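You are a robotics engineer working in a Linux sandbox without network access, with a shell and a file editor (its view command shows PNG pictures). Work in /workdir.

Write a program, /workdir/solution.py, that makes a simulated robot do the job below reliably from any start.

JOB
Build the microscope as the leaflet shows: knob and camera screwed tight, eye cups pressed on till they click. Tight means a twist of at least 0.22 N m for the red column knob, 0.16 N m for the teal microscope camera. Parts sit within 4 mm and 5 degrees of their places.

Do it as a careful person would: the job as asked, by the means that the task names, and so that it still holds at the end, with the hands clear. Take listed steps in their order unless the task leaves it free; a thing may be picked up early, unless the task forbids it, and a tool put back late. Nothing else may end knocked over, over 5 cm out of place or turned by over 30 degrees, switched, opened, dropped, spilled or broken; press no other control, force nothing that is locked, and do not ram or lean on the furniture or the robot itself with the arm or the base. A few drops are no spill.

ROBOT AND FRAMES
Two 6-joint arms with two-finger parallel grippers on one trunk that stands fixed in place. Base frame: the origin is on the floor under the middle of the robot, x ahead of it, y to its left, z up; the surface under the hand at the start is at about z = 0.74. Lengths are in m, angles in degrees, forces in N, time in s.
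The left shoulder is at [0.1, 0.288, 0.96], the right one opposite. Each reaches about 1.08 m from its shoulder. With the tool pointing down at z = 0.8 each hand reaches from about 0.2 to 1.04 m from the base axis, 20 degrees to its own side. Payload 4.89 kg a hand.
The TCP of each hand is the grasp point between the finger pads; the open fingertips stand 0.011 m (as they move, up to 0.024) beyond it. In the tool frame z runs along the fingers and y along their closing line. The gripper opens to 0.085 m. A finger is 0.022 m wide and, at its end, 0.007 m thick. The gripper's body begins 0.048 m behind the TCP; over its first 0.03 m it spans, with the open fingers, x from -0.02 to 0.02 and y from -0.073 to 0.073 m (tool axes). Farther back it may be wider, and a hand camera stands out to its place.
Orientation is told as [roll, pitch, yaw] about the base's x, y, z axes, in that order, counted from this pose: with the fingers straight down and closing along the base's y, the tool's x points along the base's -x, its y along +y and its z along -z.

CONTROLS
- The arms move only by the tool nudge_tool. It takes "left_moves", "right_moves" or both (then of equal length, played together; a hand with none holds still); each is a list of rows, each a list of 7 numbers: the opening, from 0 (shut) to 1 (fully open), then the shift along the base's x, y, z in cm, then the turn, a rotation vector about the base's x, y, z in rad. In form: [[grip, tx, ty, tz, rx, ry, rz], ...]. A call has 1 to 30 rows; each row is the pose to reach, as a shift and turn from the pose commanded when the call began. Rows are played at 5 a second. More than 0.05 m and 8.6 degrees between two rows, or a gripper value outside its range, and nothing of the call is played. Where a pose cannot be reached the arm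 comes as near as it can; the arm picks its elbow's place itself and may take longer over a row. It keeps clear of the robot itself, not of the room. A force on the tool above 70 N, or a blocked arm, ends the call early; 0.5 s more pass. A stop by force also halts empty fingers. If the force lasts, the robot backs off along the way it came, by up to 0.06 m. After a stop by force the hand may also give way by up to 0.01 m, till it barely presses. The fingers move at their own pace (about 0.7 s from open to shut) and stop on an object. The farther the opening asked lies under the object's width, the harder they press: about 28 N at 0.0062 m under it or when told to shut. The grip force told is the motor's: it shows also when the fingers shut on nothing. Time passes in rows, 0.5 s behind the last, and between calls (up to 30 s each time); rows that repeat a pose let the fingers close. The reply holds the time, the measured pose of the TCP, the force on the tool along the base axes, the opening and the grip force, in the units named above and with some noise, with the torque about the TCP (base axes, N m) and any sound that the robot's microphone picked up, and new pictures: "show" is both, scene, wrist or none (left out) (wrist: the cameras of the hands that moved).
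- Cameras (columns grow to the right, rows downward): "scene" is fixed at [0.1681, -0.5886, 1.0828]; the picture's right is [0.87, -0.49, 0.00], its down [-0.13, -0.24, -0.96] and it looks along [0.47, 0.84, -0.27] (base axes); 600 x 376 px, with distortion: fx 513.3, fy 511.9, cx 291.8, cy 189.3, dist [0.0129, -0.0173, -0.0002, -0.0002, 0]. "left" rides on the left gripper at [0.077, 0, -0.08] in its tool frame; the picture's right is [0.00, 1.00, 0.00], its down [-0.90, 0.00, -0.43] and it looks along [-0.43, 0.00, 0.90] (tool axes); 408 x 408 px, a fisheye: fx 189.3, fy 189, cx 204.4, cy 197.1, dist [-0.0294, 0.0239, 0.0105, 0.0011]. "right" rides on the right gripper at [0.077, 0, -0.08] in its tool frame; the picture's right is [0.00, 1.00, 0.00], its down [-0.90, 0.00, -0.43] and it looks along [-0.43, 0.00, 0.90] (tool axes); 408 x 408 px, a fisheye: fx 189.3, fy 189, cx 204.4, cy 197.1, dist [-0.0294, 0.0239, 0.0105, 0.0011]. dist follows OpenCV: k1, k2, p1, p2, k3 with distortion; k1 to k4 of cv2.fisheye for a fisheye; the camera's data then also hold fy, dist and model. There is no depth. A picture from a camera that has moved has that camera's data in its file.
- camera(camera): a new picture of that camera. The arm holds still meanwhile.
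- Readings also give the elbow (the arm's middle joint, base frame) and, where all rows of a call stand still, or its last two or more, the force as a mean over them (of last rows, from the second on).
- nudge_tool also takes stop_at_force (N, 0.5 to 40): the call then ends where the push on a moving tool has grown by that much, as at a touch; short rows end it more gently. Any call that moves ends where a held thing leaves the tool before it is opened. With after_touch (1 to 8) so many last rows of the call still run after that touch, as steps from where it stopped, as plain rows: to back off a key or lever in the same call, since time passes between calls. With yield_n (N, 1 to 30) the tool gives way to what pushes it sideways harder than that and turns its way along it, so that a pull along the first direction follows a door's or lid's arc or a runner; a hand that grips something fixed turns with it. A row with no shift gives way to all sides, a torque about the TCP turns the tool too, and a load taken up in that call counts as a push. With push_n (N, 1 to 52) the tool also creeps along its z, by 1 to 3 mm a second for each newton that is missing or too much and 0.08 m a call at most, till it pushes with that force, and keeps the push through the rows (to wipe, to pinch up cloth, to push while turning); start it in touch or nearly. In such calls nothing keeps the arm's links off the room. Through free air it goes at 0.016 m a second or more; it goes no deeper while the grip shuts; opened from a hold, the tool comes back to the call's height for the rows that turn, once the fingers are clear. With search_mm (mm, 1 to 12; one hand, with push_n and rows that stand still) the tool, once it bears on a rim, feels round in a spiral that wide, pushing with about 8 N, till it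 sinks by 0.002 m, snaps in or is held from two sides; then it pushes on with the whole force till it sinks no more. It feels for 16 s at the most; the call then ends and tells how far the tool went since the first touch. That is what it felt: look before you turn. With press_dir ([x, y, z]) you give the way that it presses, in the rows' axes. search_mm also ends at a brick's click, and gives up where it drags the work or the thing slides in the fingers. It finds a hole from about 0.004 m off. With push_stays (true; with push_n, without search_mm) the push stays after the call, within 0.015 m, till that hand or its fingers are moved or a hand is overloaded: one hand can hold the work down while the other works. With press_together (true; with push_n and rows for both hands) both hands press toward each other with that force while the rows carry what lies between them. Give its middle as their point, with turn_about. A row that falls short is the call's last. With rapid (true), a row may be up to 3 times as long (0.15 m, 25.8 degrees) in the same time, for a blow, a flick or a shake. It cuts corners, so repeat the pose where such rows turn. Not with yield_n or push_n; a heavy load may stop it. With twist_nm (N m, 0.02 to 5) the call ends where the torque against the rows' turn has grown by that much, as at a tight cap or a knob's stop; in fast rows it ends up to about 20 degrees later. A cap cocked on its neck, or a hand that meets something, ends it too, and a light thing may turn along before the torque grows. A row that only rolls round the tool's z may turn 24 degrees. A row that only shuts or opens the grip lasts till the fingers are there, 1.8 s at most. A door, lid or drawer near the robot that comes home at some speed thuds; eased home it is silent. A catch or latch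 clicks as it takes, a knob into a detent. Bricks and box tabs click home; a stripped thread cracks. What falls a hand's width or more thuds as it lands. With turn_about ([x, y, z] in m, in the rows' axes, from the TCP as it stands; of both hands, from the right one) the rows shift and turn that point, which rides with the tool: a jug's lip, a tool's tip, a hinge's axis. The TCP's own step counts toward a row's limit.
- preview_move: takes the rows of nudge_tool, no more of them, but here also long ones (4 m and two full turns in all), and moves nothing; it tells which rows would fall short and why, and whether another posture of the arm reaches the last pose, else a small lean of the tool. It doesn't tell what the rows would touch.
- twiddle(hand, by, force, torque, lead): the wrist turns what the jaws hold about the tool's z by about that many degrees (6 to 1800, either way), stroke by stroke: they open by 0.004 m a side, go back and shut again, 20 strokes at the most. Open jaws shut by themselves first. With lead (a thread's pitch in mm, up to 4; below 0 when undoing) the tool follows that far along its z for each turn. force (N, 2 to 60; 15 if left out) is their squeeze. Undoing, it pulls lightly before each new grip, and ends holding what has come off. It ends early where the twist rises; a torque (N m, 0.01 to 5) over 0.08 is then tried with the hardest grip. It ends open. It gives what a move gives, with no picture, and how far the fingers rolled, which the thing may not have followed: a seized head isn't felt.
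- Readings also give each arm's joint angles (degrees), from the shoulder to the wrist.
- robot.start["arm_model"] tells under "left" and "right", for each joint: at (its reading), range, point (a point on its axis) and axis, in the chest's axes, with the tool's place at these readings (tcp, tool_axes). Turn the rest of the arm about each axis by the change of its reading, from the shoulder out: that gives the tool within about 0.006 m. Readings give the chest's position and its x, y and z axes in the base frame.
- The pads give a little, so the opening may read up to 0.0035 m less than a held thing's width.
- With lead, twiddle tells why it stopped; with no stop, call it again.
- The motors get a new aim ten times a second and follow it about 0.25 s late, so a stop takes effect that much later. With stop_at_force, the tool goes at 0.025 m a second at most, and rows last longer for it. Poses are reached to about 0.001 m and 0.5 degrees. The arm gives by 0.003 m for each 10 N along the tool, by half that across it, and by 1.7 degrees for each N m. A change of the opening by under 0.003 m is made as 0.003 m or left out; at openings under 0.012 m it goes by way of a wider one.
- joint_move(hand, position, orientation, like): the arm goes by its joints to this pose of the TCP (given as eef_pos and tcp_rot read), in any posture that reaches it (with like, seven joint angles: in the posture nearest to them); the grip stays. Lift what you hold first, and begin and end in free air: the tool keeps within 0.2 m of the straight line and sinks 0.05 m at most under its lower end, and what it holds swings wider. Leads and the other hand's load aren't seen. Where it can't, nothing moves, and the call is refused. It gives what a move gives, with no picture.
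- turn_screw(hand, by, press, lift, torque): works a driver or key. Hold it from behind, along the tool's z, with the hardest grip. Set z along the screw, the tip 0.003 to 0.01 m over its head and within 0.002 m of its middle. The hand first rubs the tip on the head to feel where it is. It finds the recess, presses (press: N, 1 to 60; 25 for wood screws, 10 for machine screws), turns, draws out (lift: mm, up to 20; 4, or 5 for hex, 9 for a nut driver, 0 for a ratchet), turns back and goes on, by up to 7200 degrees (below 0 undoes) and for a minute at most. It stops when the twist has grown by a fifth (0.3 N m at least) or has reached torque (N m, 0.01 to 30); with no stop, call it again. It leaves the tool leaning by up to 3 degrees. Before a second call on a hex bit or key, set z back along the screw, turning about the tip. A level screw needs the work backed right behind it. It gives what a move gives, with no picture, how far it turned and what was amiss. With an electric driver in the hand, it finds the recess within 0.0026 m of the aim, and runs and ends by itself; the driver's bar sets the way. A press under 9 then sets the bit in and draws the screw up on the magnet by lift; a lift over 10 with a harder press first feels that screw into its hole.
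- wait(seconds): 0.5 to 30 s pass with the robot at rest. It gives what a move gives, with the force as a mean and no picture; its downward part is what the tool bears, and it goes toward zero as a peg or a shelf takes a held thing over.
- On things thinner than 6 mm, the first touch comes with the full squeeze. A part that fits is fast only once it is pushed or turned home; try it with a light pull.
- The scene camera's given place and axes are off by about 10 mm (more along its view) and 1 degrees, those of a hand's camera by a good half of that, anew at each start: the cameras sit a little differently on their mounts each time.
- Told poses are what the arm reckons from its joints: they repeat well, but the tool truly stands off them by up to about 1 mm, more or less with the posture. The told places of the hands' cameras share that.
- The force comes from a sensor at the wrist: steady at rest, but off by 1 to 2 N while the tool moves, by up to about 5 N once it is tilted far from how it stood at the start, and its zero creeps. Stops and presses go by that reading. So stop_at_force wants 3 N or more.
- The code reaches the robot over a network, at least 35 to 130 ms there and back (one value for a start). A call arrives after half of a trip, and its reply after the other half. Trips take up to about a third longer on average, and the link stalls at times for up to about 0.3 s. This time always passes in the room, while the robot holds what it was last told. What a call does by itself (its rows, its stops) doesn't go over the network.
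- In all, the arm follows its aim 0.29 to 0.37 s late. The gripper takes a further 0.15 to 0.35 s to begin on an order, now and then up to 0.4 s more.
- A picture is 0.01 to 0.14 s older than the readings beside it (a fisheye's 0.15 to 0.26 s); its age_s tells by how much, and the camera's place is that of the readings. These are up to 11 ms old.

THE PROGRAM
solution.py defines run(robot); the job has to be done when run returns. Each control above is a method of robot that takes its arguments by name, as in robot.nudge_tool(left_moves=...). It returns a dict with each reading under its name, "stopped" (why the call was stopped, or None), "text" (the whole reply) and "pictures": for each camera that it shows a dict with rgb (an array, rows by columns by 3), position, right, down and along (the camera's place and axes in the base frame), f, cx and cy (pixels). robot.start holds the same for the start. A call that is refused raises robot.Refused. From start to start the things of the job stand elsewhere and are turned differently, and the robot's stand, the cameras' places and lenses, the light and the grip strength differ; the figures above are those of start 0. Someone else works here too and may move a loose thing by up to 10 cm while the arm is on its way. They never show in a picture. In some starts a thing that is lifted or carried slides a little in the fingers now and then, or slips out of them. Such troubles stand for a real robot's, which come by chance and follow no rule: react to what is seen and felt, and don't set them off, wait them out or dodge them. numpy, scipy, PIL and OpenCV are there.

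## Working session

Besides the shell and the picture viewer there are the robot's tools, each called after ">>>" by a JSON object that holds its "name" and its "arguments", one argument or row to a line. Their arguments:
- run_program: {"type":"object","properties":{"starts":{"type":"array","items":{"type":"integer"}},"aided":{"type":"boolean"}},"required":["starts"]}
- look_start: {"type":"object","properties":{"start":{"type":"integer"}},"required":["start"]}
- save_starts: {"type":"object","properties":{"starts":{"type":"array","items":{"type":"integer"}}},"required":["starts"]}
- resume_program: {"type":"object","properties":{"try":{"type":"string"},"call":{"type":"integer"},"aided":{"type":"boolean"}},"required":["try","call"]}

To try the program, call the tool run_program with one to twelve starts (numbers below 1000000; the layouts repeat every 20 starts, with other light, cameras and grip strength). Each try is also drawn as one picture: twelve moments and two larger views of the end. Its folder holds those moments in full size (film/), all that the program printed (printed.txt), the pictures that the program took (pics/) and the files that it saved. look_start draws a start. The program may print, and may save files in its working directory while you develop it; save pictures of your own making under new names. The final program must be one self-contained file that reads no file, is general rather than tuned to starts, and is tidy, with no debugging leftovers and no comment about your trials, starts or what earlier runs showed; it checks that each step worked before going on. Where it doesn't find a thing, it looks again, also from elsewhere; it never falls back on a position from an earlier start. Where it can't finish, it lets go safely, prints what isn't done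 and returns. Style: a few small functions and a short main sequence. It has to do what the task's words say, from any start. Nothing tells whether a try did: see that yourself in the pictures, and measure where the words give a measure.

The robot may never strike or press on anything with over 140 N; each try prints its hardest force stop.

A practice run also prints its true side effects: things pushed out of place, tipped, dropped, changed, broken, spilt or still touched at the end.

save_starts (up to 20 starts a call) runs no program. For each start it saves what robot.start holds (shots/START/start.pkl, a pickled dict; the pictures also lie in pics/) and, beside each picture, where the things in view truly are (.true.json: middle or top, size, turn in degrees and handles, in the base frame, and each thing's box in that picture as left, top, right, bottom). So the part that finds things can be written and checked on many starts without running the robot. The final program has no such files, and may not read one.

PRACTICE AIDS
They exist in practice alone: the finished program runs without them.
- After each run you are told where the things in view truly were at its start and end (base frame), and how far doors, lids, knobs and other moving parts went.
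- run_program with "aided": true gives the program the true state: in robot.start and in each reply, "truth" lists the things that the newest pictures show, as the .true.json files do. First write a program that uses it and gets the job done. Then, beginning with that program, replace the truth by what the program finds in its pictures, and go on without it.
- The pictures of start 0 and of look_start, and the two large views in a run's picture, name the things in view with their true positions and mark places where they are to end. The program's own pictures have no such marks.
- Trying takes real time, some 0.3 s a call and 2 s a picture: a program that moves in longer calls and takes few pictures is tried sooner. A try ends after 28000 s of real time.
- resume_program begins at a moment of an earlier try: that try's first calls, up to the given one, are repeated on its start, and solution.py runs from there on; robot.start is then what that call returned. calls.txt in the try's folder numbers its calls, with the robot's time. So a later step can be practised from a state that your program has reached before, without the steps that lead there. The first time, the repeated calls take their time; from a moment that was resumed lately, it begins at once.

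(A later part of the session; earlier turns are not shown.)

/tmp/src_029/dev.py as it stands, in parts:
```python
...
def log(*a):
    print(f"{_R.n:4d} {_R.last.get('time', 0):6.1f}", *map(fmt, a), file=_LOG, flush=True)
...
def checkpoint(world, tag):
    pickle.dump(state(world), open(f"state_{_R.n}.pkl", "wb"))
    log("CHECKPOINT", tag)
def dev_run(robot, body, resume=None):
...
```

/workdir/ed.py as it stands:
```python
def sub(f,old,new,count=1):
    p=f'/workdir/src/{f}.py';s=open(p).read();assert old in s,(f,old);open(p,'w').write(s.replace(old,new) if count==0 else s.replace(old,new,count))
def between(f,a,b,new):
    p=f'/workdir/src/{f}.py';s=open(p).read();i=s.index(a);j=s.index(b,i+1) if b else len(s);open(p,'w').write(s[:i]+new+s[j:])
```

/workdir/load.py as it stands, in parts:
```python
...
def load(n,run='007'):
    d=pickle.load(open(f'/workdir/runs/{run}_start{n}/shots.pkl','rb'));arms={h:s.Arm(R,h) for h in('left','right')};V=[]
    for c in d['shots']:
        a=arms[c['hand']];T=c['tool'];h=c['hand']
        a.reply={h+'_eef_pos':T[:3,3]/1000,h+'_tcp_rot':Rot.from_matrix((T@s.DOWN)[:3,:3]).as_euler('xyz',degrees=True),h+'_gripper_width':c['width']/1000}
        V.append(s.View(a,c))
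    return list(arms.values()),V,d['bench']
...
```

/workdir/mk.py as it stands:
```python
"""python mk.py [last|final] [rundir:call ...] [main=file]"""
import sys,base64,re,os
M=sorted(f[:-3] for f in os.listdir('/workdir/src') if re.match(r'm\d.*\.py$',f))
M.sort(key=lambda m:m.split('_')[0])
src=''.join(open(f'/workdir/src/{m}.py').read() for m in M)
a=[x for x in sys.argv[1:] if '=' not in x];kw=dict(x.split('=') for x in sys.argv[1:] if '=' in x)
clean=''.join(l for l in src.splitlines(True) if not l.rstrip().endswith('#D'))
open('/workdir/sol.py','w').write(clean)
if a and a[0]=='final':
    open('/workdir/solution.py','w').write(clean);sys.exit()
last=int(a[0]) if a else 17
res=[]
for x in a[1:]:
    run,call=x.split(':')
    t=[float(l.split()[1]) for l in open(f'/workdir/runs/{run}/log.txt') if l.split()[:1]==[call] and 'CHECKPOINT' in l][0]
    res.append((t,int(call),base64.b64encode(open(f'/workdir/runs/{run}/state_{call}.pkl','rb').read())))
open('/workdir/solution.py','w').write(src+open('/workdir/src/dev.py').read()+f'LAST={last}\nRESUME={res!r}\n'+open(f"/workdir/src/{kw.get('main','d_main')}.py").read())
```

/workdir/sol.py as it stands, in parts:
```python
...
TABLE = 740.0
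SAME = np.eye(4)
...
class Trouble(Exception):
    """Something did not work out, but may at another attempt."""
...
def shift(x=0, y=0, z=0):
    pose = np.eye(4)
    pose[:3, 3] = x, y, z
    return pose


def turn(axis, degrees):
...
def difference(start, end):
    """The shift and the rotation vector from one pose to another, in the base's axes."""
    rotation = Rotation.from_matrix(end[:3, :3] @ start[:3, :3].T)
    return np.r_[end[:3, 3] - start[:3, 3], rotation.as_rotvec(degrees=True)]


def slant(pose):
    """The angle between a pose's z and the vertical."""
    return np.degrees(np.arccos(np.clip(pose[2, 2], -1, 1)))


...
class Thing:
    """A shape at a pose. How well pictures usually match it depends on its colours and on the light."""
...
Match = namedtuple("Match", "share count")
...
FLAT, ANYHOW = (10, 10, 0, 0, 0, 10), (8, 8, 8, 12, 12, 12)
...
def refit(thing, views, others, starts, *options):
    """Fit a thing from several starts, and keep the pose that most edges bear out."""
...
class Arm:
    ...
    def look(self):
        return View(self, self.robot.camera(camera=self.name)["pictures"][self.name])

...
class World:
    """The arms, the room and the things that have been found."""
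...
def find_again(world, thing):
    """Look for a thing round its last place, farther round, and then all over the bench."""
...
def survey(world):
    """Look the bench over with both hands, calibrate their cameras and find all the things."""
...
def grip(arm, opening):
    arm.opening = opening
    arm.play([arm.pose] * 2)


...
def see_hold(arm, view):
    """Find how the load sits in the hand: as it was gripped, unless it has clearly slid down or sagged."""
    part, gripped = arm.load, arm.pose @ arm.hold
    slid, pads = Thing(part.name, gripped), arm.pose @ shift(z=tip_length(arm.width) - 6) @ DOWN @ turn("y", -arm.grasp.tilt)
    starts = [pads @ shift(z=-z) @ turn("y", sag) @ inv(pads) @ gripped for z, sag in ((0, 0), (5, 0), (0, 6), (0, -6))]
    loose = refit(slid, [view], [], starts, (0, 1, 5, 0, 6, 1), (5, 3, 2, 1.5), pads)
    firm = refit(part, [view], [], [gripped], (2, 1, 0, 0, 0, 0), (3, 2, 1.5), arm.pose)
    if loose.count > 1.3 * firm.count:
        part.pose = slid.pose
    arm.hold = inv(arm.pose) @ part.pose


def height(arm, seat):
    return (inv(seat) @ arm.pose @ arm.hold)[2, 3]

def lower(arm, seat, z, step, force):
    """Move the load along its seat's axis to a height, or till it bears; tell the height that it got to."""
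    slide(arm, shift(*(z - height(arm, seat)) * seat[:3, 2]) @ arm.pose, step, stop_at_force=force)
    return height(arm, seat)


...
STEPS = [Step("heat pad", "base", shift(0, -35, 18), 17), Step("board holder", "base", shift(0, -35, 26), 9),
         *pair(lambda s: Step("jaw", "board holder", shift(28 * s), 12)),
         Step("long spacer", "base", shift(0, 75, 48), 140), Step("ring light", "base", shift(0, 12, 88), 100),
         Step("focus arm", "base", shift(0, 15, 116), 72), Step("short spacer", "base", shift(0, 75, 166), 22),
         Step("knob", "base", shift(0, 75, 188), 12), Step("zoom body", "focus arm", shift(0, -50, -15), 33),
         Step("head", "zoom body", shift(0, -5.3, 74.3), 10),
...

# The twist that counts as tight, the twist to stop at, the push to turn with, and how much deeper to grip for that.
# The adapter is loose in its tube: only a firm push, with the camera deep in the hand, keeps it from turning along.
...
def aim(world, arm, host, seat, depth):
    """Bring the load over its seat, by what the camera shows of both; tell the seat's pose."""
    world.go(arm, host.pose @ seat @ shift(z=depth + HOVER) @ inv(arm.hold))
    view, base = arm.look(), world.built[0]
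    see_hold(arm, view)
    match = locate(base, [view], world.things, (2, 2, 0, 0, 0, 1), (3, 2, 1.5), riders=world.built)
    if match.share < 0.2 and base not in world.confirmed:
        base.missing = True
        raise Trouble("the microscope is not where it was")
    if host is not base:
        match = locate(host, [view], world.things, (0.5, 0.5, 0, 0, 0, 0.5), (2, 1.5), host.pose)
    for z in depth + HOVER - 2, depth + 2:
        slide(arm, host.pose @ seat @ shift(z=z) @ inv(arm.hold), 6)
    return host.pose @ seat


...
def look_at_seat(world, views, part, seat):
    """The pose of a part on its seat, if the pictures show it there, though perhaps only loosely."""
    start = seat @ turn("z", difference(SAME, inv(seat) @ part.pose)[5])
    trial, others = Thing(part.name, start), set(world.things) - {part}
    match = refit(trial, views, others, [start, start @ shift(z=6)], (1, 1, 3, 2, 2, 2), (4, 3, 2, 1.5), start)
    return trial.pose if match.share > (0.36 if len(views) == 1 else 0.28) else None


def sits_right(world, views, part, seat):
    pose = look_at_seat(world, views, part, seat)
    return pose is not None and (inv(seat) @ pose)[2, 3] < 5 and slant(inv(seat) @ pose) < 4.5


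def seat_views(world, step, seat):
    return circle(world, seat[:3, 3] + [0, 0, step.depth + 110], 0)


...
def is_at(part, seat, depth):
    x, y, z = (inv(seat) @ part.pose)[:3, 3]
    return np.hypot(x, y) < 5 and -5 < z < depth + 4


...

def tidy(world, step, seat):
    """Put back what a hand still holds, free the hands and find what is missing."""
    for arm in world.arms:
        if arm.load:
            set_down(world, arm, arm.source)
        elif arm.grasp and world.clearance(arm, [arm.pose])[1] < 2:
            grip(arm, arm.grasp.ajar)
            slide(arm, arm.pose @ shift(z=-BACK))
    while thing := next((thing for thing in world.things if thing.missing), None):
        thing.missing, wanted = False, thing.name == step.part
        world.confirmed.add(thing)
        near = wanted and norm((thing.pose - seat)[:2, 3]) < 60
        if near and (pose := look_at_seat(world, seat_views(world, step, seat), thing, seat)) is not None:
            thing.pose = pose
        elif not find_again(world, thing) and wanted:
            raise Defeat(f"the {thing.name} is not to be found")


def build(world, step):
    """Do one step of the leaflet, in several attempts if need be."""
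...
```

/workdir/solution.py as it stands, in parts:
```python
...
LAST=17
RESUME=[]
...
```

View /workdir/v/a.png

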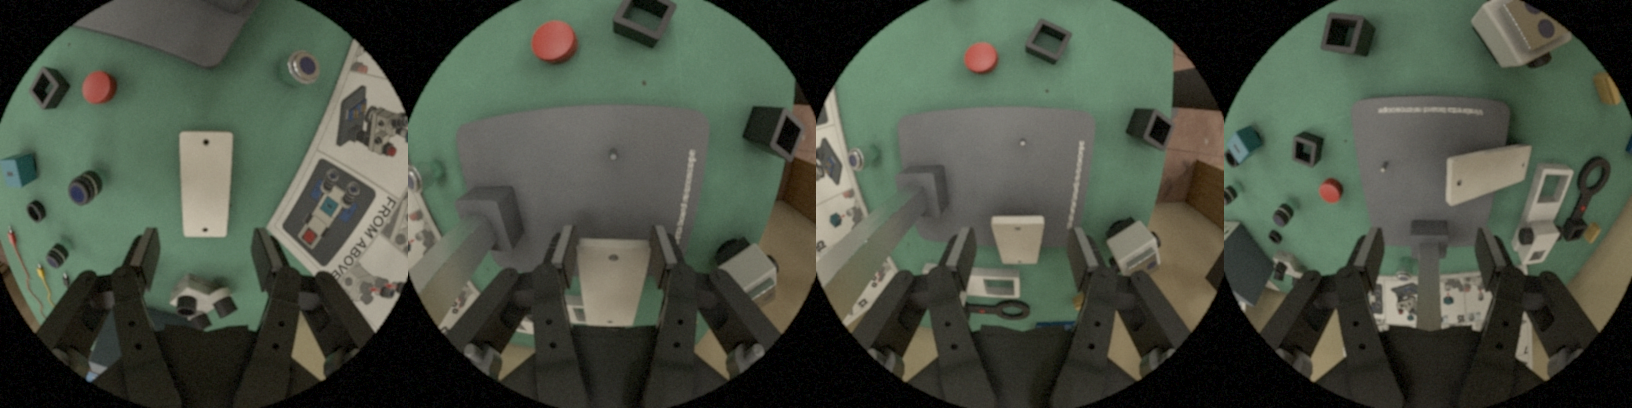

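```bash
cd /workdir && export OMP_NUM_THREADS=1 OPENBLAS_NUM_THREADS=1 && python - <<'E'
from ed import *
sub('m6_task','''    """Find how the load sits in the hand: as it was gripped, unless it has clearly slid down or sagged."""''','''    """Find how the load sits in the hand: as gripped, unless it has clearly slid or sagged. Tell whether it is seen."""''')
sub('m6_task','''    arm.hold = inv(arm.pose) @ part.pose


def height(''','''    arm.hold = inv(arm.pose) @ part.pose
    return max(firm.share, loose.share) > 0.45 * part.usual


def height(''')
sub('m6_task','''# The twist that counts''','''# How far a part may slide in the hand and still be guided by it; the ring light's stem is thin and levers out.
SLACK = {"ring light": 2.5}

# The twist that counts''')
sub('m6_task','''    view, base = arm.look(), world.built[0]
    before = host.pose  #D
    see_hold(arm, view)
''','''    view, base, part, gripped = arm.look(), world.built[0], arm.load, arm.hold
    before = host.pose  #D
    known = see_hold(arm, view) or part in world.confirmed
    if not known or norm((arm.hold - gripped)[:3, 3]) > SLACK.get(part.name, np.inf):
        world.confirmed.add(part)
        raise Trouble(f"the {part.name} has shifted in the hand")
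''')
sub('m6_task','''def sits_right(''','''def look_on_column(world, views, part, step):
    """The pose of a part that is caught on the column, drooping or not, if the pictures show it there."""
    trial, column = Thing(part.name, SAME), world.built[0].pose @ shift(y=75)
    starts = [column @ shift(z=z) @ turn("x", droop) @ shift(y=step.seat[1, 3] - 75)
              for z in range(90, 190, 6) for droop in (0, 10, 20, 30) if step.depth > 50]
    match = refit(trial, views, set(world.things) - {part}, starts, ANYHOW, (6, 4, 2.5, 1.5)) if starts else Match(0, 0)
    log("on column", match.share, difference(SAME, inv(column) @ trial.pose))  #D
    return trial.pose if match.share > 0.5 else None


def sits_right(''')
sub('m6_task','''    return np.hypot(x, y) < 5 and -5 < z < depth + 4
''','''    return np.hypot(x, y) < 5 and -5 < z < depth + 4 and slant(inv(seat) @ part.pose) < 6
''')
sub('m6_task','''        near = wanted and norm((thing.pose - seat)[:2, 3]) < 60
        if near and (pose := look_at_seat(world, seat_views(world, step, seat), thing, seat)) is not None:
            thing.pose = pose
        elif not find_again(world, thing) and wanted:
''','''        if wanted and norm((thing.pose - seat)[:2, 3]) < 60 and find_at_seat(world, thing, step, seat):
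            continue
        if not find_again(world, thing) and wanted:
''')
sub('m6_task','''def tidy(''','''def find_at_seat(world, part, step, seat):
    """Look for a part on its seat, and on the way there."""
    views = seat_views(world, step, seat)
    for pose in look_on_column(world, views, part, step), look_at_seat(world, views, part, seat):
        if pose is not None:
            part.pose = pose
            return True
    return False


def tidy(''')
E
cat > src/d_ring.py <<'E'
_insert, _n = insert, []
def insert(arm, seat, depth):
    if arm.load.name in ("ring light", "focus arm") and arm.load.name not in _n:
        _n.append(arm.load.name)
        z = depth - [5, 9, 14, 40][int(abs(seat[0, 3] * 1000)) % 4]
        lower(arm, seat, z, 1, 8)
        part, arm.load = arm.load, None
        part.pose, part.missing = arm.pose @ arm.hold, True
        part.pose[2, 3] = TABLE
        grip(arm, min(85, arm.width + 12))
        log("DROPPED", part.name, z)
        raise Trouble("dropped")
    return _insert(arm, seat, depth)
def body(robot, world):
    if world is None:
        world = World(robot)
        survey(world)
        pickle.dump([dict(v.lens, hand=v.arm.name, tool=v.tool, width=v.width) for v in world.views], open("views.pkl", "wb"))
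    for step in STEPS[len(world.built) - 1:LAST]:
        build(world, step)
    checkpoint(world, "end")
def run(robot):
    dev_run(robot, body, RESUME)
E
python mk.py 7 032_start417:114 main=d_ring
```

```text
(no output)
```

>>> {"name": "resume_program", "arguments": {
  "try": "032_start417",
  "call": 114
}}

```text
start 417: the program ran to its end; ended at 349 s after 18 calls; force stops 0; side effects: none; picture: runs/033_start417/film.png
truly, at the start (base frame, m): microscope base middle [0.729, 0.251, 0.84], turned -93.0 degrees; white heat pad middle [0.875, 0.051, 0.744], turned -66.0 degrees; blue board holder middle [0.612, 0.621, 0.746], turned 174.0 degrees; beige jaw middle [0.854, 0.599, 0.752], turned -90.0 degrees; beige jaw middle [0.582, 0.487, 0.752], turned 134.0 degrees; long spacer middle [0.546, 0.182, 0.76], turned -111.0 degrees; ring light middle [0.767, 0.524, 0.754], turned -89.0 degrees; focus arm middle [0.785, 0.426, 0.765], turned -91.0 degrees; short spacer middle [0.663, 0.097, 0.751], turned -27.0 degrees; zoom body middle [0.552, 0.331, 0.782], turned -146.0 degrees; binocular head middle [0.942, -0.115, 0.77], turned 80.0 degrees; eyepiece middle [0.71, -0.126, 0.764], turned -68.0 degrees; eyepiece middle [0.756, 0.014, 0.764], turned 28.0 degrees; camera adapter middle [0.897, 0.199, 0.761], turned -167.0 degrees; red column knob middle [0.731, 0.112, 0.748], turned 35.0 degrees; rubber eye cup middle [0.842, -0.095, 0.747], turned -27.0 degrees
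truly, at the end (base frame, m): microscope base middle [0.729, 0.251, 0.84], turned -93.0 degrees; white heat pad middle [0.694, 0.253, 0.762], turned 87.0 degrees; blue board holder middle [0.694, 0.253, 0.772], turned 87.0 degrees; beige jaw middle [0.695, 0.281, 0.778], turned -93.0 degrees; beige jaw middle [0.692, 0.224, 0.778], turned 87.0 degrees; long spacer middle [0.804, 0.247, 0.808], turned -93.0 degrees; ring light middle [0.77, 0.226, 0.796], turned -130.0 degrees; focus arm middle [0.785, 0.426, 0.765], turned -91.0 degrees; short spacer middle [0.663, 0.097, 0.751], turned -27.0 degrees; zoom body middle [0.552, 0.331, 0.782], turned -146.0 degrees; binocular head middle [0.942, -0.115, 0.77], turned 80.0 degrees; eyepiece middle [0.71, -0.126, 0.764], turned -68.0 degrees; eyepiece middle [0.756, 0.014, 0.764], turned 28.0 degrees; camera adapter middle [0.897, 0.199, 0.761], turned -167.0 degrees; red column knob middle [0.731, 0.112, 0.748], turned 35.0 degrees; rubber eye cup middle [0.842, -0.095, 0.747], turned -27.0 degrees
Traceback (most recent call last):
  File "solution.py", line 1767, in dev_run
    body(_R, world)
    ~~~~^^^^^^^^^^^
  File "solution.py", line 1794, in body
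    build(world, step)
    ~~~~~^^^^^^^^^^^^^
  File "solution.py", line 1667, in build
    plan = choose(world, step, host.pose @ step.seat, attempt % 6 > 2)
  File "solution.py", line 1616, in choose
    raise Defeat(f"the {step.part} is out of reach")
<run_path>.Defeat: the ring light is out of reach

calls 132 cpu 147 MB 202
```

```bash
cd /workdir; cut -c1-230 runs/033_start417/log.txt
```

```text
 114  280.8 CHECKPOINT ==== ring light
 123  300.9 on column 0.18 [0.19 -53.50 96.74 28.22 3.00 2.43]
 123  300.9 on seat 4 0.10 [0.25 -0.12 6.06 -0.48 0.12 0.55]
 132  348.7 again ring light 0.44 [0.13 0.11 0.29 0.12] [765.31 213.77 798.84] 105.08 [24.22 -36.27 58.84 34.95 132.20 104.48]
 132  348.7 Traceback (most recent call last):
  File "solution.py", line 1767, in dev_run
    body(_R, world)
    ~~~~^^^^^^^^^^^
  File "solution.py", line 1794, in body
    build(world, step)
    ~~~~~^^^^^^^^^^^^^
  File "solution.py", line 1667, in build
    plan = choose(world, step, host.pose @ step.seat, attempt % 6 > 2)
  File "solution.py", line 1616, in choose
    raise Defeat(f"the {step.part} is out of reach")
<run_path>.Defeat: the ring light is out of reach
```

```bash
cd /workdir && ls && wc -l src/*.py && ls runs 2>/dev/null | tail -5; ls | head -100
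```

```text
M.npy
a.txt
an.py
an2.py
an3.py
ba.py
bench0.py
build.sh
cal.json
cal2.py
chk.sh
ed.py
fake.py
fit3.py
fit4.py
g.py
geo.py
leaf.py
lib0.py
load.py
mk.py
mkworlds.py
mounts.pkl
mounts2.pkl
ortho.py
pics
pm.json
pm.py
runs
rv.py
sh.sh
shots
smoke.py
sol.py
solution.py
src
src_old
st.py
start0
t.py
t1.py
t2.py
t3.py
t_adj.py
t_again.py
t_arm.py
t_col.py
t_cup.py
t_dbg.py
t_drag.py
t_fall.py
t_find.py
t_gap.py
t_gap2.py
t_h2.py
t_hold.py
t_j2.py
t_j3.py
t_jig.py
t_lean.py
t_lean2.py
t_map.py
t_obs.py
t_plan.py
t_r2.py
t_ring.py
t_route.py
t_seat.py
t_sl.py
t_slid.py
t_slips.py
t_v.py
t_ver.py
t_why.py
top.py
tr.py
v
vw.py
wall.py
worlds.pkl
    21 src/d_cam.py
    22 src/d_common.py
    62 src/d_drop.py
    30 src/d_exp.py
    30 src/d_inject.py
    12 src/d_main.py
    23 src/d_ring.py
    20 src/d_room.py
    51 src/d_survey.py
    72 src/dev.py
   119 src/m1_geo.py
    53 src/m1b_parts.py
    73 src/m2_view.py
   182 src/m2b_fit.py
   229 src/m2c_find.py
   149 src/m3_arm.py
   230 src/m4_world.py
   225 src/m5_plan.py
   416 src/m6_task.py
    24 src/m7_main.py
  2043 total
031_start417
031_start419
032_start408
032_start417
033_start417
M.npy
a.txt
an.py
an2.py
an3.py
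ba.py
bench0.py
build.sh
cal.json
cal2.py
chk.sh
ed.py
fake.py
fit3.py
fit4.py
g.py
geo.py
leaf.py
lib0.py
load.py
mk.py
mkworlds.py
mounts.pkl
mounts2.pkl
ortho.py
pics
pm.json
pm.py
runs
rv.py
sh.sh
shots
smoke.py
sol.py
solution.py
src
src_old
st.py
start0
t.py
t1.py
t2.py
t3.py
t_adj.py
t_again.py
t_arm.py
t_col.py
t_cup.py
t_dbg.py
t_drag.py
t_fall.py
t_find.py
t_gap.py
t_gap2.py
t_h2.py
t_hold.py
t_j2.py
t_j3.py
t_jig.py
t_lean.py
t_lean2.py
t_map.py
t_obs.py
t_plan.py
t_r2.py
t_ring.py
t_route.py
t_seat.py
t_sl.py
t_slid.py
t_slips.py
t_v.py
t_ver.py
t_why.py
top.py
tr.py
v
vw.py
wall.py
worlds.pkl
```

```bash
cd /workdir && cat src/m6_task.py src/m7_main.py
```

```text
# ---------------------------------------------------------------- taking and carrying parts

def line(start, end, step):
    """Poses from one pose to another, no more than a step apart, with a rest at the end."""
    gap, origin = difference(start, end), start[:3, 3]
    count = int(max(norm(gap[:3]) / step, norm(gap[3:]) / 5)) + 1
    return [shift(*origin) @ motion(gap * min(1, k / count)) @ shift(*-origin) @ start for k in range(1, count + 2)]


def slide(arm, goal, step=20, **options):
    return arm.play(line(arm.pose, goal, step), **options)


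def grip(arm, opening):
    arm.opening = opening
    arm.play([arm.pose] * 2)


def see_part(world, view, part):
    """Fit a part on the bench to a close view; mark it as missing if it matches badly, or better somewhere near."""
    others = [other for other in world.things if other is not part]
    match = locate(part, [view], others)
    part.missing = match.share < 0.68 * part.usual
    if slant(part.pose) < 1 and part.pose[2, 3] < TABLE + 1:
        chart = Chart([view], mat_of(world.bench), part.pose[:3, 3], 60)
        rival = Thing(part.name, next(chart.guesses(probes_of(part.name, SAME), others, period_of(part.name, SAME)))[1])
        count = locate(rival, [view], others).count
        part.missing |= count > (2 if part in world.confirmed else 1.3) * match.count
        log("rival", count, match.count, difference(part.pose, rival.pose))  #D
    return match


def approach(world, plan):
    """Check a part and its neighbours from close by; tell the tool's pose for the grasp."""
    arm, grasp, part = plan.arm, plan.grasp, plan.part
    part.pose, arm.opening, arm.grasp = plan.source, grasp.ajar, grasp
    world.go(arm, part.pose @ grasp.tool @ shift(z=-BACK))
    view = arm.look()
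    match = see_part(world, view, part)
    log("before grasp", match.share, difference(plan.source, part.pose)); snap(world, view, "pre")  #D
    if part in world.confirmed and match.share < 0.68 * part.usual:
        part.pose, part.missing = plan.source, match.share < 0.2
    world.inspect(view)
    if any(thing.missing for thing in world.things) or turn_by_hole(view, part):
        raise Trouble("something is not as it was")
    slide(arm, part.pose @ grasp.tool @ shift(z=20 - BACK))
    return part.pose @ grasp.tool


def draw_nearer(world, plan):
    """Hook a part by a hole and draw it along the bench."""
    arm, tool = plan.arm, approach(world, plan)
    slide(arm, shift(z=8) @ tool, stop_at_force=6)
    slide(arm, shift(z=-6) @ tool, 2, stop_at_force=4)
    log("touch", difference(tool, arm.pose), feel(arm))  #D
    pressed = shift(z=-2) @ arm.pose
    arm.play([pressed] * 3 + line(pressed, shift(*(plan.target - plan.source)[:3, 3]) @ pressed, 4))
    log("dragged", difference(tool, arm.pose), feel(arm), heard(arm))  #D
    slide(arm, LIFT @ arm.pose)
    plan.part.pose, plan.part.missing = plan.target, True


def take(world, plan):
    arm, grasp, part, tool = plan.arm, plan.grasp, plan.part, approach(world, plan)
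    blocked = slide(arm, tool, stop_at_force=6)
    if not blocked:
        grip(arm, SQUEEZE.get(part.name, 0))
    log("gripped", blocked, arm.width, arm.read("grip_force"), feel(arm), difference(arm.pose, tool))  #D
    if blocked or abs(arm.width - grasp.width) > 3.8:
        grip(arm, grasp.ajar)
        slide(arm, tool @ shift(z=-BACK))
        part.missing = True
        raise Trouble(f"the hand did not get hold of the {part.name}")
    arm.load, arm.hold, arm.source = part, inv(arm.pose) @ part.pose, part.pose


def see_hold(arm, view):
    """Find how the load sits in the hand: as gripped, unless it has clearly slid or sagged. Tell whether it is seen."""
    part, gripped = arm.load, arm.pose @ arm.hold
    slid, pads = Thing(part.name, gripped), arm.pose @ shift(z=tip_length(arm.width) - 6) @ DOWN @ turn("y", -arm.grasp.tilt)
    starts = [pads @ shift(z=-z) @ turn("y", sag) @ inv(pads) @ gripped for z, sag in ((0, 0), (5, 0), (0, 6), (0, -6))]
    loose = refit(slid, [view], [], starts, (0, 1, 5, 0, 6, 1), (5, 3, 2, 1.5), pads)
    firm = refit(part, [view], [], [gripped], (2, 1, 0, 0, 0, 0), (3, 2, 1.5), arm.pose)
    log("hold", firm.share, firm.count, difference(SAME, inv(arm.pose) @ part.pose @ inv(arm.hold))[:2], "loose", loose.share, loose.count, difference(SAME, inv(arm.pose) @ slid.pose @ inv(arm.hold)), arm.width, "SLID" * bool(loose.count > 1.3 * firm.count))  #D
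    if loose.count > 1.3 * firm.count:
        part.pose = slid.pose
    arm.hold = inv(arm.pose) @ part.pose
    return max(firm.share, loose.share) > 0.45 * part.usual


def height(arm, seat):
    return (inv(seat) @ arm.pose @ arm.hold)[2, 3]


def lower(arm, seat, z, step, force):
    """Move the load along its seat's axis to a height, or till it bears; tell the height that it got to."""
    slide(arm, shift(*(z - height(arm, seat)) * seat[:3, 2]) @ arm.pose, step, stop_at_force=force)
    log("lower", z, "at", difference(SAME, inv(seat) @ arm.pose @ arm.hold), feel(arm), heard(arm)[:30])  #D
    return height(arm, seat)


def release(arm, opening):
    part, arm.load = arm.load, None
    part.pose = arm.pose @ arm.hold
    grip(arm, opening)
    slide(arm, arm.pose @ shift(z=-BACK))


def set_down(world, arm, spot):
    """Put the load on the bench."""
    part = arm.load
    world.go(arm, LIFT @ spot @ inv(arm.hold))
    view = arm.look()
    see_hold(arm, view)
    snap(world, view, "carry")  #D
    slide(arm, shift(z=18) @ spot @ inv(arm.hold))
    slide(arm, shift(z=-8) @ spot @ inv(arm.hold), 2, stop_at_force=4)
    log("lowered", difference(spot, arm.pose @ arm.hold), feel(arm))  #D
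    release(arm, arm.grasp.ajar)
    part.pose, view = spot, arm.look()
    match = see_part(world, view, part)
    log("set down", match.share, part.missing, difference(spot, part.pose)); snap(world, view, "down")  #D


# ---------------------------------------------------------------- fitting parts

# A part, the part that takes it, its seat in that one's frame, and how deep it goes in.
Step = namedtuple("Step", "part host seat depth")
STEPS = [Step("heat pad", "base", shift(0, -35, 18), 17), Step("board holder", "base", shift(0, -35, 26), 9),
         *pair(lambda s: Step("jaw", "board holder", shift(28 * s), 12)),
         Step("long spacer", "base", shift(0, 75, 48), 140), Step("ring light", "base", shift(0, 12, 88), 100),
         Step("focus arm", "base", shift(0, 15, 116), 72), Step("short spacer", "base", shift(0, 75, 166), 22),
         Step("knob", "base", shift(0, 75, 188), 12), Step("zoom body", "focus arm", shift(0, -50, -15), 33),
         Step("head", "zoom body", shift(0, -5.3, 74.3), 10),
         *pair(lambda s: Step("eyepiece", "head", tube_mouth(s) @ shift(z=-20), 20)),
         *[Step("eye cup", "eyepiece", shift(z=43), 6)] * 2,
         Step("adapter", "head", shift(0, 23.3, 31.5), 20), Step("camera", "adapter", shift(z=37.3), 6)]
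HOVER = 16

# The opening to hold a soft part with, so that it stays round.
SQUEEZE = {"eye cup": 31.5}

# How far a part may slide in the hand and still be guided by it; the ring light's stem is thin and levers out.
SLACK = {"ring light": 2.5}

# The twist that counts as tight, the twist to stop at, the push to turn with, and how much deeper to grip for that.
# The adapter is loose in its tube: only a firm push, with the camera deep in the hand, keeps it from turning along.
Thread = namedtuple("Thread", "tight limit push sink")
THREADS = {"knob": Thread(0.27, 0.33, 3, 0), "camera": Thread(0.19, 0.21, 38, 30)}


def aim(world, arm, host, seat, depth):
    """Bring the load over its seat, by what the camera shows of both; tell the seat's pose."""
    world.go(arm, host.pose @ seat @ shift(z=depth + HOVER) @ inv(arm.hold))
    view, base, part, gripped = arm.look(), world.built[0], arm.load, arm.hold
    before = host.pose  #D
    known = see_hold(arm, view) or part in world.confirmed
    if not known or norm((arm.hold - gripped)[:3, 3]) > SLACK.get(part.name, np.inf):
        world.confirmed.add(part)
        raise Trouble(f"the {part.name} has shifted in the hand")
    match = locate(base, [view], world.things, (2, 2, 0, 0, 0, 1), (3, 2, 1.5), riders=world.built)
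    log("stack", match.share, difference(SAME, inv(before) @ host.pose)); snap(world, view, "hover")  #D
    if match.share < 0.2 and base not in world.confirmed:
        base.missing = True
        raise Trouble("the microscope is not where it was")
    if host is not base:
        match = locate(host, [view], world.things, (0.5, 0.5, 0, 0, 0, 0.5), (2, 1.5), host.pose)
        log("host", match.share, difference(SAME, inv(before) @ host.pose))  #D
    for z in depth + HOVER - 2, depth + 2:
        slide(arm, host.pose @ seat @ shift(z=z) @ inv(arm.hold), 6)
    return host.pose @ seat


def insert(arm, seat, depth):
    """Slide the load home, feeling round wherever it catches."""
    level = depth
    for _ in range(3):
        if level > 24:
            lower(arm, seat, level - 4, 1, 8)
        if lower(arm, seat, -3, 1 if level < 24 else 3, 8) < 2.4:
            return True
        arm.play([arm.pose] * 3, push_n=8, search_mm=3, press_dir=(-seat[:3, 2]).tolist())
        level = height(arm, seat)
        log("search", difference(SAME, inv(seat) @ arm.pose @ arm.hold), feel(arm), heard(arm))  #D
    return level < np.clip(depth / 3, 4, 10)


def roll(arm, degrees, step, **options):
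    """Turn the hand about its own axis, clockwise as seen from behind it."""
    angles = np.linspace(0, degrees, int(abs(degrees) / step) + 2)[1:]
    return arm.send([np.r_[0, 0, 0, arm.pose[:3, 2] * angle] for angle in angles], **options)


def regrip(arm, seat, sink):
    """Open the hand, turn it back by whole quarter turns and grip again, that much deeper than at first."""
    level, above = max(0.5, height(arm, seat)), (seat @ arm.grasp.tool)[:3, 3]
    grip(arm, 62)
    slide(arm, shift(*above + [0, 0, level] - arm.pose[:3, 3]) @ arm.pose)
    roll(arm, -90 * ((165 - arm.posture(arm.pose)[5]) // 90), 22)
    slide(arm, shift(*above + [0, 0, level - sink] - arm.pose[:3, 3]) @ arm.pose)
    grip(arm, 0)
    arm.hold = shift(z=-sink) @ inv(arm.grasp.tool)


def screw(arm, seat, thread):
    """Run the load down its thread stroke by stroke, and tighten it."""
    lower(arm, seat, -1, 1, 4)
    push, stopped = 3, None
    for stroke in range(24):
        zero, room = arm.read("torque")[2], min(arm.posture(arm.pose)[5] + 160, 330)
        if stopped:
            stopped = roll(arm, 32, 2.5, push_n=push, twist_nm=thread.limit)
            twist = abs(arm.read("torque")[2] - zero)
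            log("tighten", twist, height(arm, seat), arm.posture(arm.pose)[5], feel(arm), arm.width, heard(arm)[:60])  #D
            if (stopped or twist > thread.tight) and height(arm, seat) < 3:
                return True
            stopped = twist > 0.12
        else:
            stopped = roll(arm, room, 12, push_n=push, twist_nm=0.15)
            log("stroke", difference(SAME, inv(seat) @ arm.pose @ arm.hold)[:3], arm.posture(arm.pose)[5], feel(arm), arm.width, heard(arm)[:60])  #D
        push = thread.push if stroke else 3
        regrip(arm, seat, thread.sink if stroke else 0)
    return False


def square_up(world, arm, seat):
    """Turn the camera, with the adapter under it, till its socket lies as in the leaflet."""
    regrip(arm, seat, 0)
    view, socket = arm.look(), Thing("socket", arm.pose @ arm.hold)
    snap(world, view, "socket")  #D
    match = refit(socket, [view], [], [socket.pose, socket.pose @ turn("z", 90)], (2, 2, 0, 0, 0, 0), (3, 2))
    log("socket", match.share, difference(world.built[0].pose, socket.pose))  #D
    roll(arm, difference(world.built[0].pose, socket.pose)[5] % 180, 8)


def clicked(world):
    """Whether one more eye cup has been heard to snap on than are fitted."""
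    return sum(arm.snaps for arm in world.arms) > sum(thing.name == "eye cup" for thing in world.built)


def take_off(arm, cup, seat):
    """Take an eye cup off again, to turn it over: its ends look alike, but only one of them snaps on."""
    grip(arm, arm.grasp.ajar)
    slide(arm, seat @ arm.grasp.tool, stop_at_force=6)
    grip(arm, SQUEEZE[cup.name])
    arm.load, arm.hold, arm.source = cup, inv(arm.pose) @ seat @ turnover(cup.name), arm.source @ turnover(cup.name)
    slide(arm, shift(*2 * HOVER * seat[:3, 2]) @ arm.pose, 4)


def press(world, arm, cup, seat):
    """Press an eye cup on with a fingertip on either side of its rim, till it snaps."""
    start, axis, lean = arm.pose, seat[:3, 2], arm.pose[:3, 0] @ seat[:3, 2]
    touch = shift(*seat[:3, 3] + 15.8 * axis - start[:3, 3]) @ start @ shift(11 * np.sign(lean.round(1)), 0, -tip_length(26))
    arm.opening = 26
    slide(arm, touch @ shift(z=-30))
    for force in 20, 25:
        slide(arm, shift(*6 * axis) @ touch)
        slide(arm, shift(*-14 * axis) @ touch, 1.5, stop_at_force=force)
        log("press", force, (inv(seat) @ arm.pose)[:3, 3] - (inv(seat) @ touch)[:3, 3], feel(arm))  #D
        cup.missing = (arm.pose - touch)[:3, 3] @ axis < -8
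        if cup.missing or clicked(world):
            break
    slide(arm, start)
    if cup.missing:
        raise Trouble("the eye cup is not on its eyepiece")
    if not clicked(world):
        take_off(arm, cup, seat)
        raise Trouble("the eye cup did not click")


def look_at_seat(world, views, part, seat):
    """The pose of a part on its seat, if the pictures show it there, though perhaps only loosely."""
    start = seat @ turn("z", difference(SAME, inv(seat) @ part.pose)[5])
    trial, others = Thing(part.name, start), set(world.things) - {part}
    match = refit(trial, views, others, [start, start @ shift(z=6)], (1, 1, 3, 2, 2, 2), (4, 3, 2, 1.5), start)
    log("on seat", len(views), match.share, difference(SAME, inv(start) @ trial.pose))  #D
    return trial.pose if match.share > (0.36 if len(views) == 1 else 0.28) else None


def look_on_column(world, views, part, step):
    """The pose of a part that is caught on the column, drooping or not, if the pictures show it there."""
    trial, column = Thing(part.name, SAME), world.built[0].pose @ shift(y=75)
    starts = [column @ shift(z=z) @ turn("x", droop) @ shift(y=step.seat[1, 3] - 75)
              for z in range(90, 190, 6) for droop in (0, 10, 20, 30) if step.depth > 50]
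    match = refit(trial, views, set(world.things) - {part}, starts, ANYHOW, (6, 4, 2.5, 1.5)) if starts else Match(0, 0)
    log("on column", match.share, difference(SAME, inv(column) @ trial.pose))  #D
    return trial.pose if match.share > 0.5 else None


def sits_right(world, views, part, seat):
    pose = look_at_seat(world, views, part, seat)
    return pose is not None and (inv(seat) @ pose)[2, 3] < 5 and slant(inv(seat) @ pose) < 4.5


def seat_views(world, step, seat):
    return circle(world, seat[:3, 3] + [0, 0, step.depth + 110], 0)


def fit_load(world, arm, step, seat):
    """Put the load that hovers over its seat home, let go of it and look whether it stays."""
    part = arm.load
    if part.name in THREADS:
        if not screw(arm, seat, THREADS[part.name]):
            release(arm, arm.grasp.ajar)
            raise Defeat(f"the {part.name} did not get tight")
        if part.name == "camera":
            square_up(world, arm, seat)
    elif not (lower(arm, seat, -5, 1, 6) < 3.5 if part.name == "eye cup" else insert(arm, seat, step.depth)):
        lower(arm, seat, step.depth + HOVER, 4, 15)
        raise Trouble(f"the {part.name} did not go in")
    release(arm, arm.grasp.ajar)
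    if part.name == "eye cup":
        press(world, arm, part, seat)
    part.pose, views = shift(*seat[:3, 3] - part.pose[:3, 3]) @ part.pose, [arm.look()]
    snap(world, views[0], "post")  #D
    if not sits_right(world, views, part, seat) and not sits_right(world, views + seat_views(world, step, seat), part, seat):
        part.missing = True
        raise Trouble(f"the {part.name} does not sit right")
    before = part.pose  #D
    match = locate(part, views, world.things, (1, 1, 0.3, 0.5, 0.5, 1), (3, 2, 1.5), part.pose)
    log("released", match.share, difference(SAME, inv(before) @ part.pose))  #D
    world.built.append(part)
    world.inspect(views[0])


def host_of(world, step):
    hosts = [thing for thing in world.built if thing.name == step.host]
    host = hosts[sum(thing.name == step.part for thing in world.built) % len(hosts)]
    if FOLDS.get(host.name) == 2 and abs(difference(host.pose, world.built[0].pose)[5]) > 90:
        host.pose = host.pose @ turn("z", 180)
    return host


def is_at(part, seat, depth):
    x, y, z = (inv(seat) @ part.pose)[:3, 3]
    return np.hypot(x, y) < 5 and -5 < z < depth + 4 and slant(inv(seat) @ part.pose) < 6


def is_propped(world, part):
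    """Whether a part touches another loose one."""
    return world.gap(at_height(apply(part.pose, part.points), 0), [part, *world.room, *world.built]) < 2


def choose(world, step, seat, stuck):
    """The plan for a step. A part that is on its seat already comes first; one that is stuck gets room first."""
    parts = [part for part in world.named(step.part) if part not in world.built]
    parts = [part for part in parts if is_at(part, seat, step.depth)] or parts
    stuck = stuck and any(is_propped(world, part) for part in parts)
    for planner in [plan_clearing] * stuck + [make_plan, plan_clearing, plan_hooking]:
        plan = cheapest(*(planner(world, part, seat, step.depth + HOVER, part.name in THREADS) for part in parts))
        if plan.arm:
            log("plan", plan.cost, plan.arm.name, plan.part.name, difference(DOWN, plan.grasp.tool), plan.grasp.width, "FERRY" * plan.ferry, slant(plan.source), slant(plan.target))  #D
            return plan
    raise Defeat(f"the {step.part} is out of reach")


def carry_out(world, step, plan, host):
    """Fit a step's part, or bring a part to a better spot."""
    if not plan.grasp.width:
        return draw_nearer(world, plan)
    take(world, plan)
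    if is_at(plan.part, plan.target, step.depth) and not plan.ferry:
        return fit_load(world, plan.arm, step, plan.target)
    slide(plan.arm, LIFT @ plan.arm.pose)
    if plan.ferry:
        return set_down(world, plan.arm, plan.target)
    return fit_load(world, plan.arm, step, aim(world, plan.arm, host, inv(host.pose) @ plan.target, step.depth))


def find_at_seat(world, part, step, seat):
    """Look for a part on its seat, and on the way there."""
    views = seat_views(world, step, seat)
    for pose in look_on_column(world, views, part, step), look_at_seat(world, views, part, seat):
        if pose is not None:
            part.pose = pose
            return True
    return False


def tidy(world, step, seat):
    """Put back what a hand still holds, free the hands and find what is missing."""
    for arm in world.arms:
        if arm.load:
            set_down(world, arm, arm.source)
        elif arm.grasp and world.clearance(arm, [arm.pose])[1] < 2:
            grip(arm, arm.grasp.ajar)
            slide(arm, arm.pose @ shift(z=-BACK))
    while thing := next((thing for thing in world.things if thing.missing), None):
        thing.missing, wanted = False, thing.name == step.part
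        world.confirmed.add(thing)
        if wanted and norm((thing.pose - seat)[:2, 3]) < 60 and find_at_seat(world, thing, step, seat):
            continue
        if not find_again(world, thing) and wanted:
            raise Defeat(f"the {thing.name} is not to be found")


def build(world, step):
    """Do one step of the leaflet, in several attempts if need be."""
    count, world.confirmed, world.tried = len(world.built), set(), []
    for attempt in range(16):
        checkpoint(world, "==== " + step.part)  #D
        try:
            tidy(world, step, host_of(world, step).pose @ step.seat)
            host = host_of(world, step)
            plan = choose(world, step, host.pose @ step.seat, attempt % 6 > 2)
            world.tried += [(plan.arm, pose @ plan.grasp.tool @ turn("z", angle))
                            for pose in (plan.source, plan.target) for angle in (0, 180)]
            carry_out(world, step, plan, host)
        except Trouble as trouble:
            log("TROUBLE", trouble)  #D
            print(f"{step.part}: {trouble}")
        if len(world.built) > count:
            return
    raise Defeat(f"the {step.part} could not be fitted")


# ---------------------------------------------------------------- the job

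def clear_off(world):
    """Put down what the hands hold, and draw them away."""
    for arm in world.arms:
        with contextlib.suppress(Trouble):
            if arm.load:
                set_down(world, arm, arm.source)
        with contextlib.suppress(Trouble):
            world.park(arm)


def run(robot):
    world = World(robot)
    try:
        survey(world)
        for step in STEPS:
            build(world, step)
        print("The microscope is built.")
    except (Defeat, Trouble, robot.Refused) as reason:
        print(f"Stopped, as {reason}. Not fitted:", ", ".join(step.part for step in STEPS[max(0, len(world.built) - 1):]))
    clear_off(world)
```

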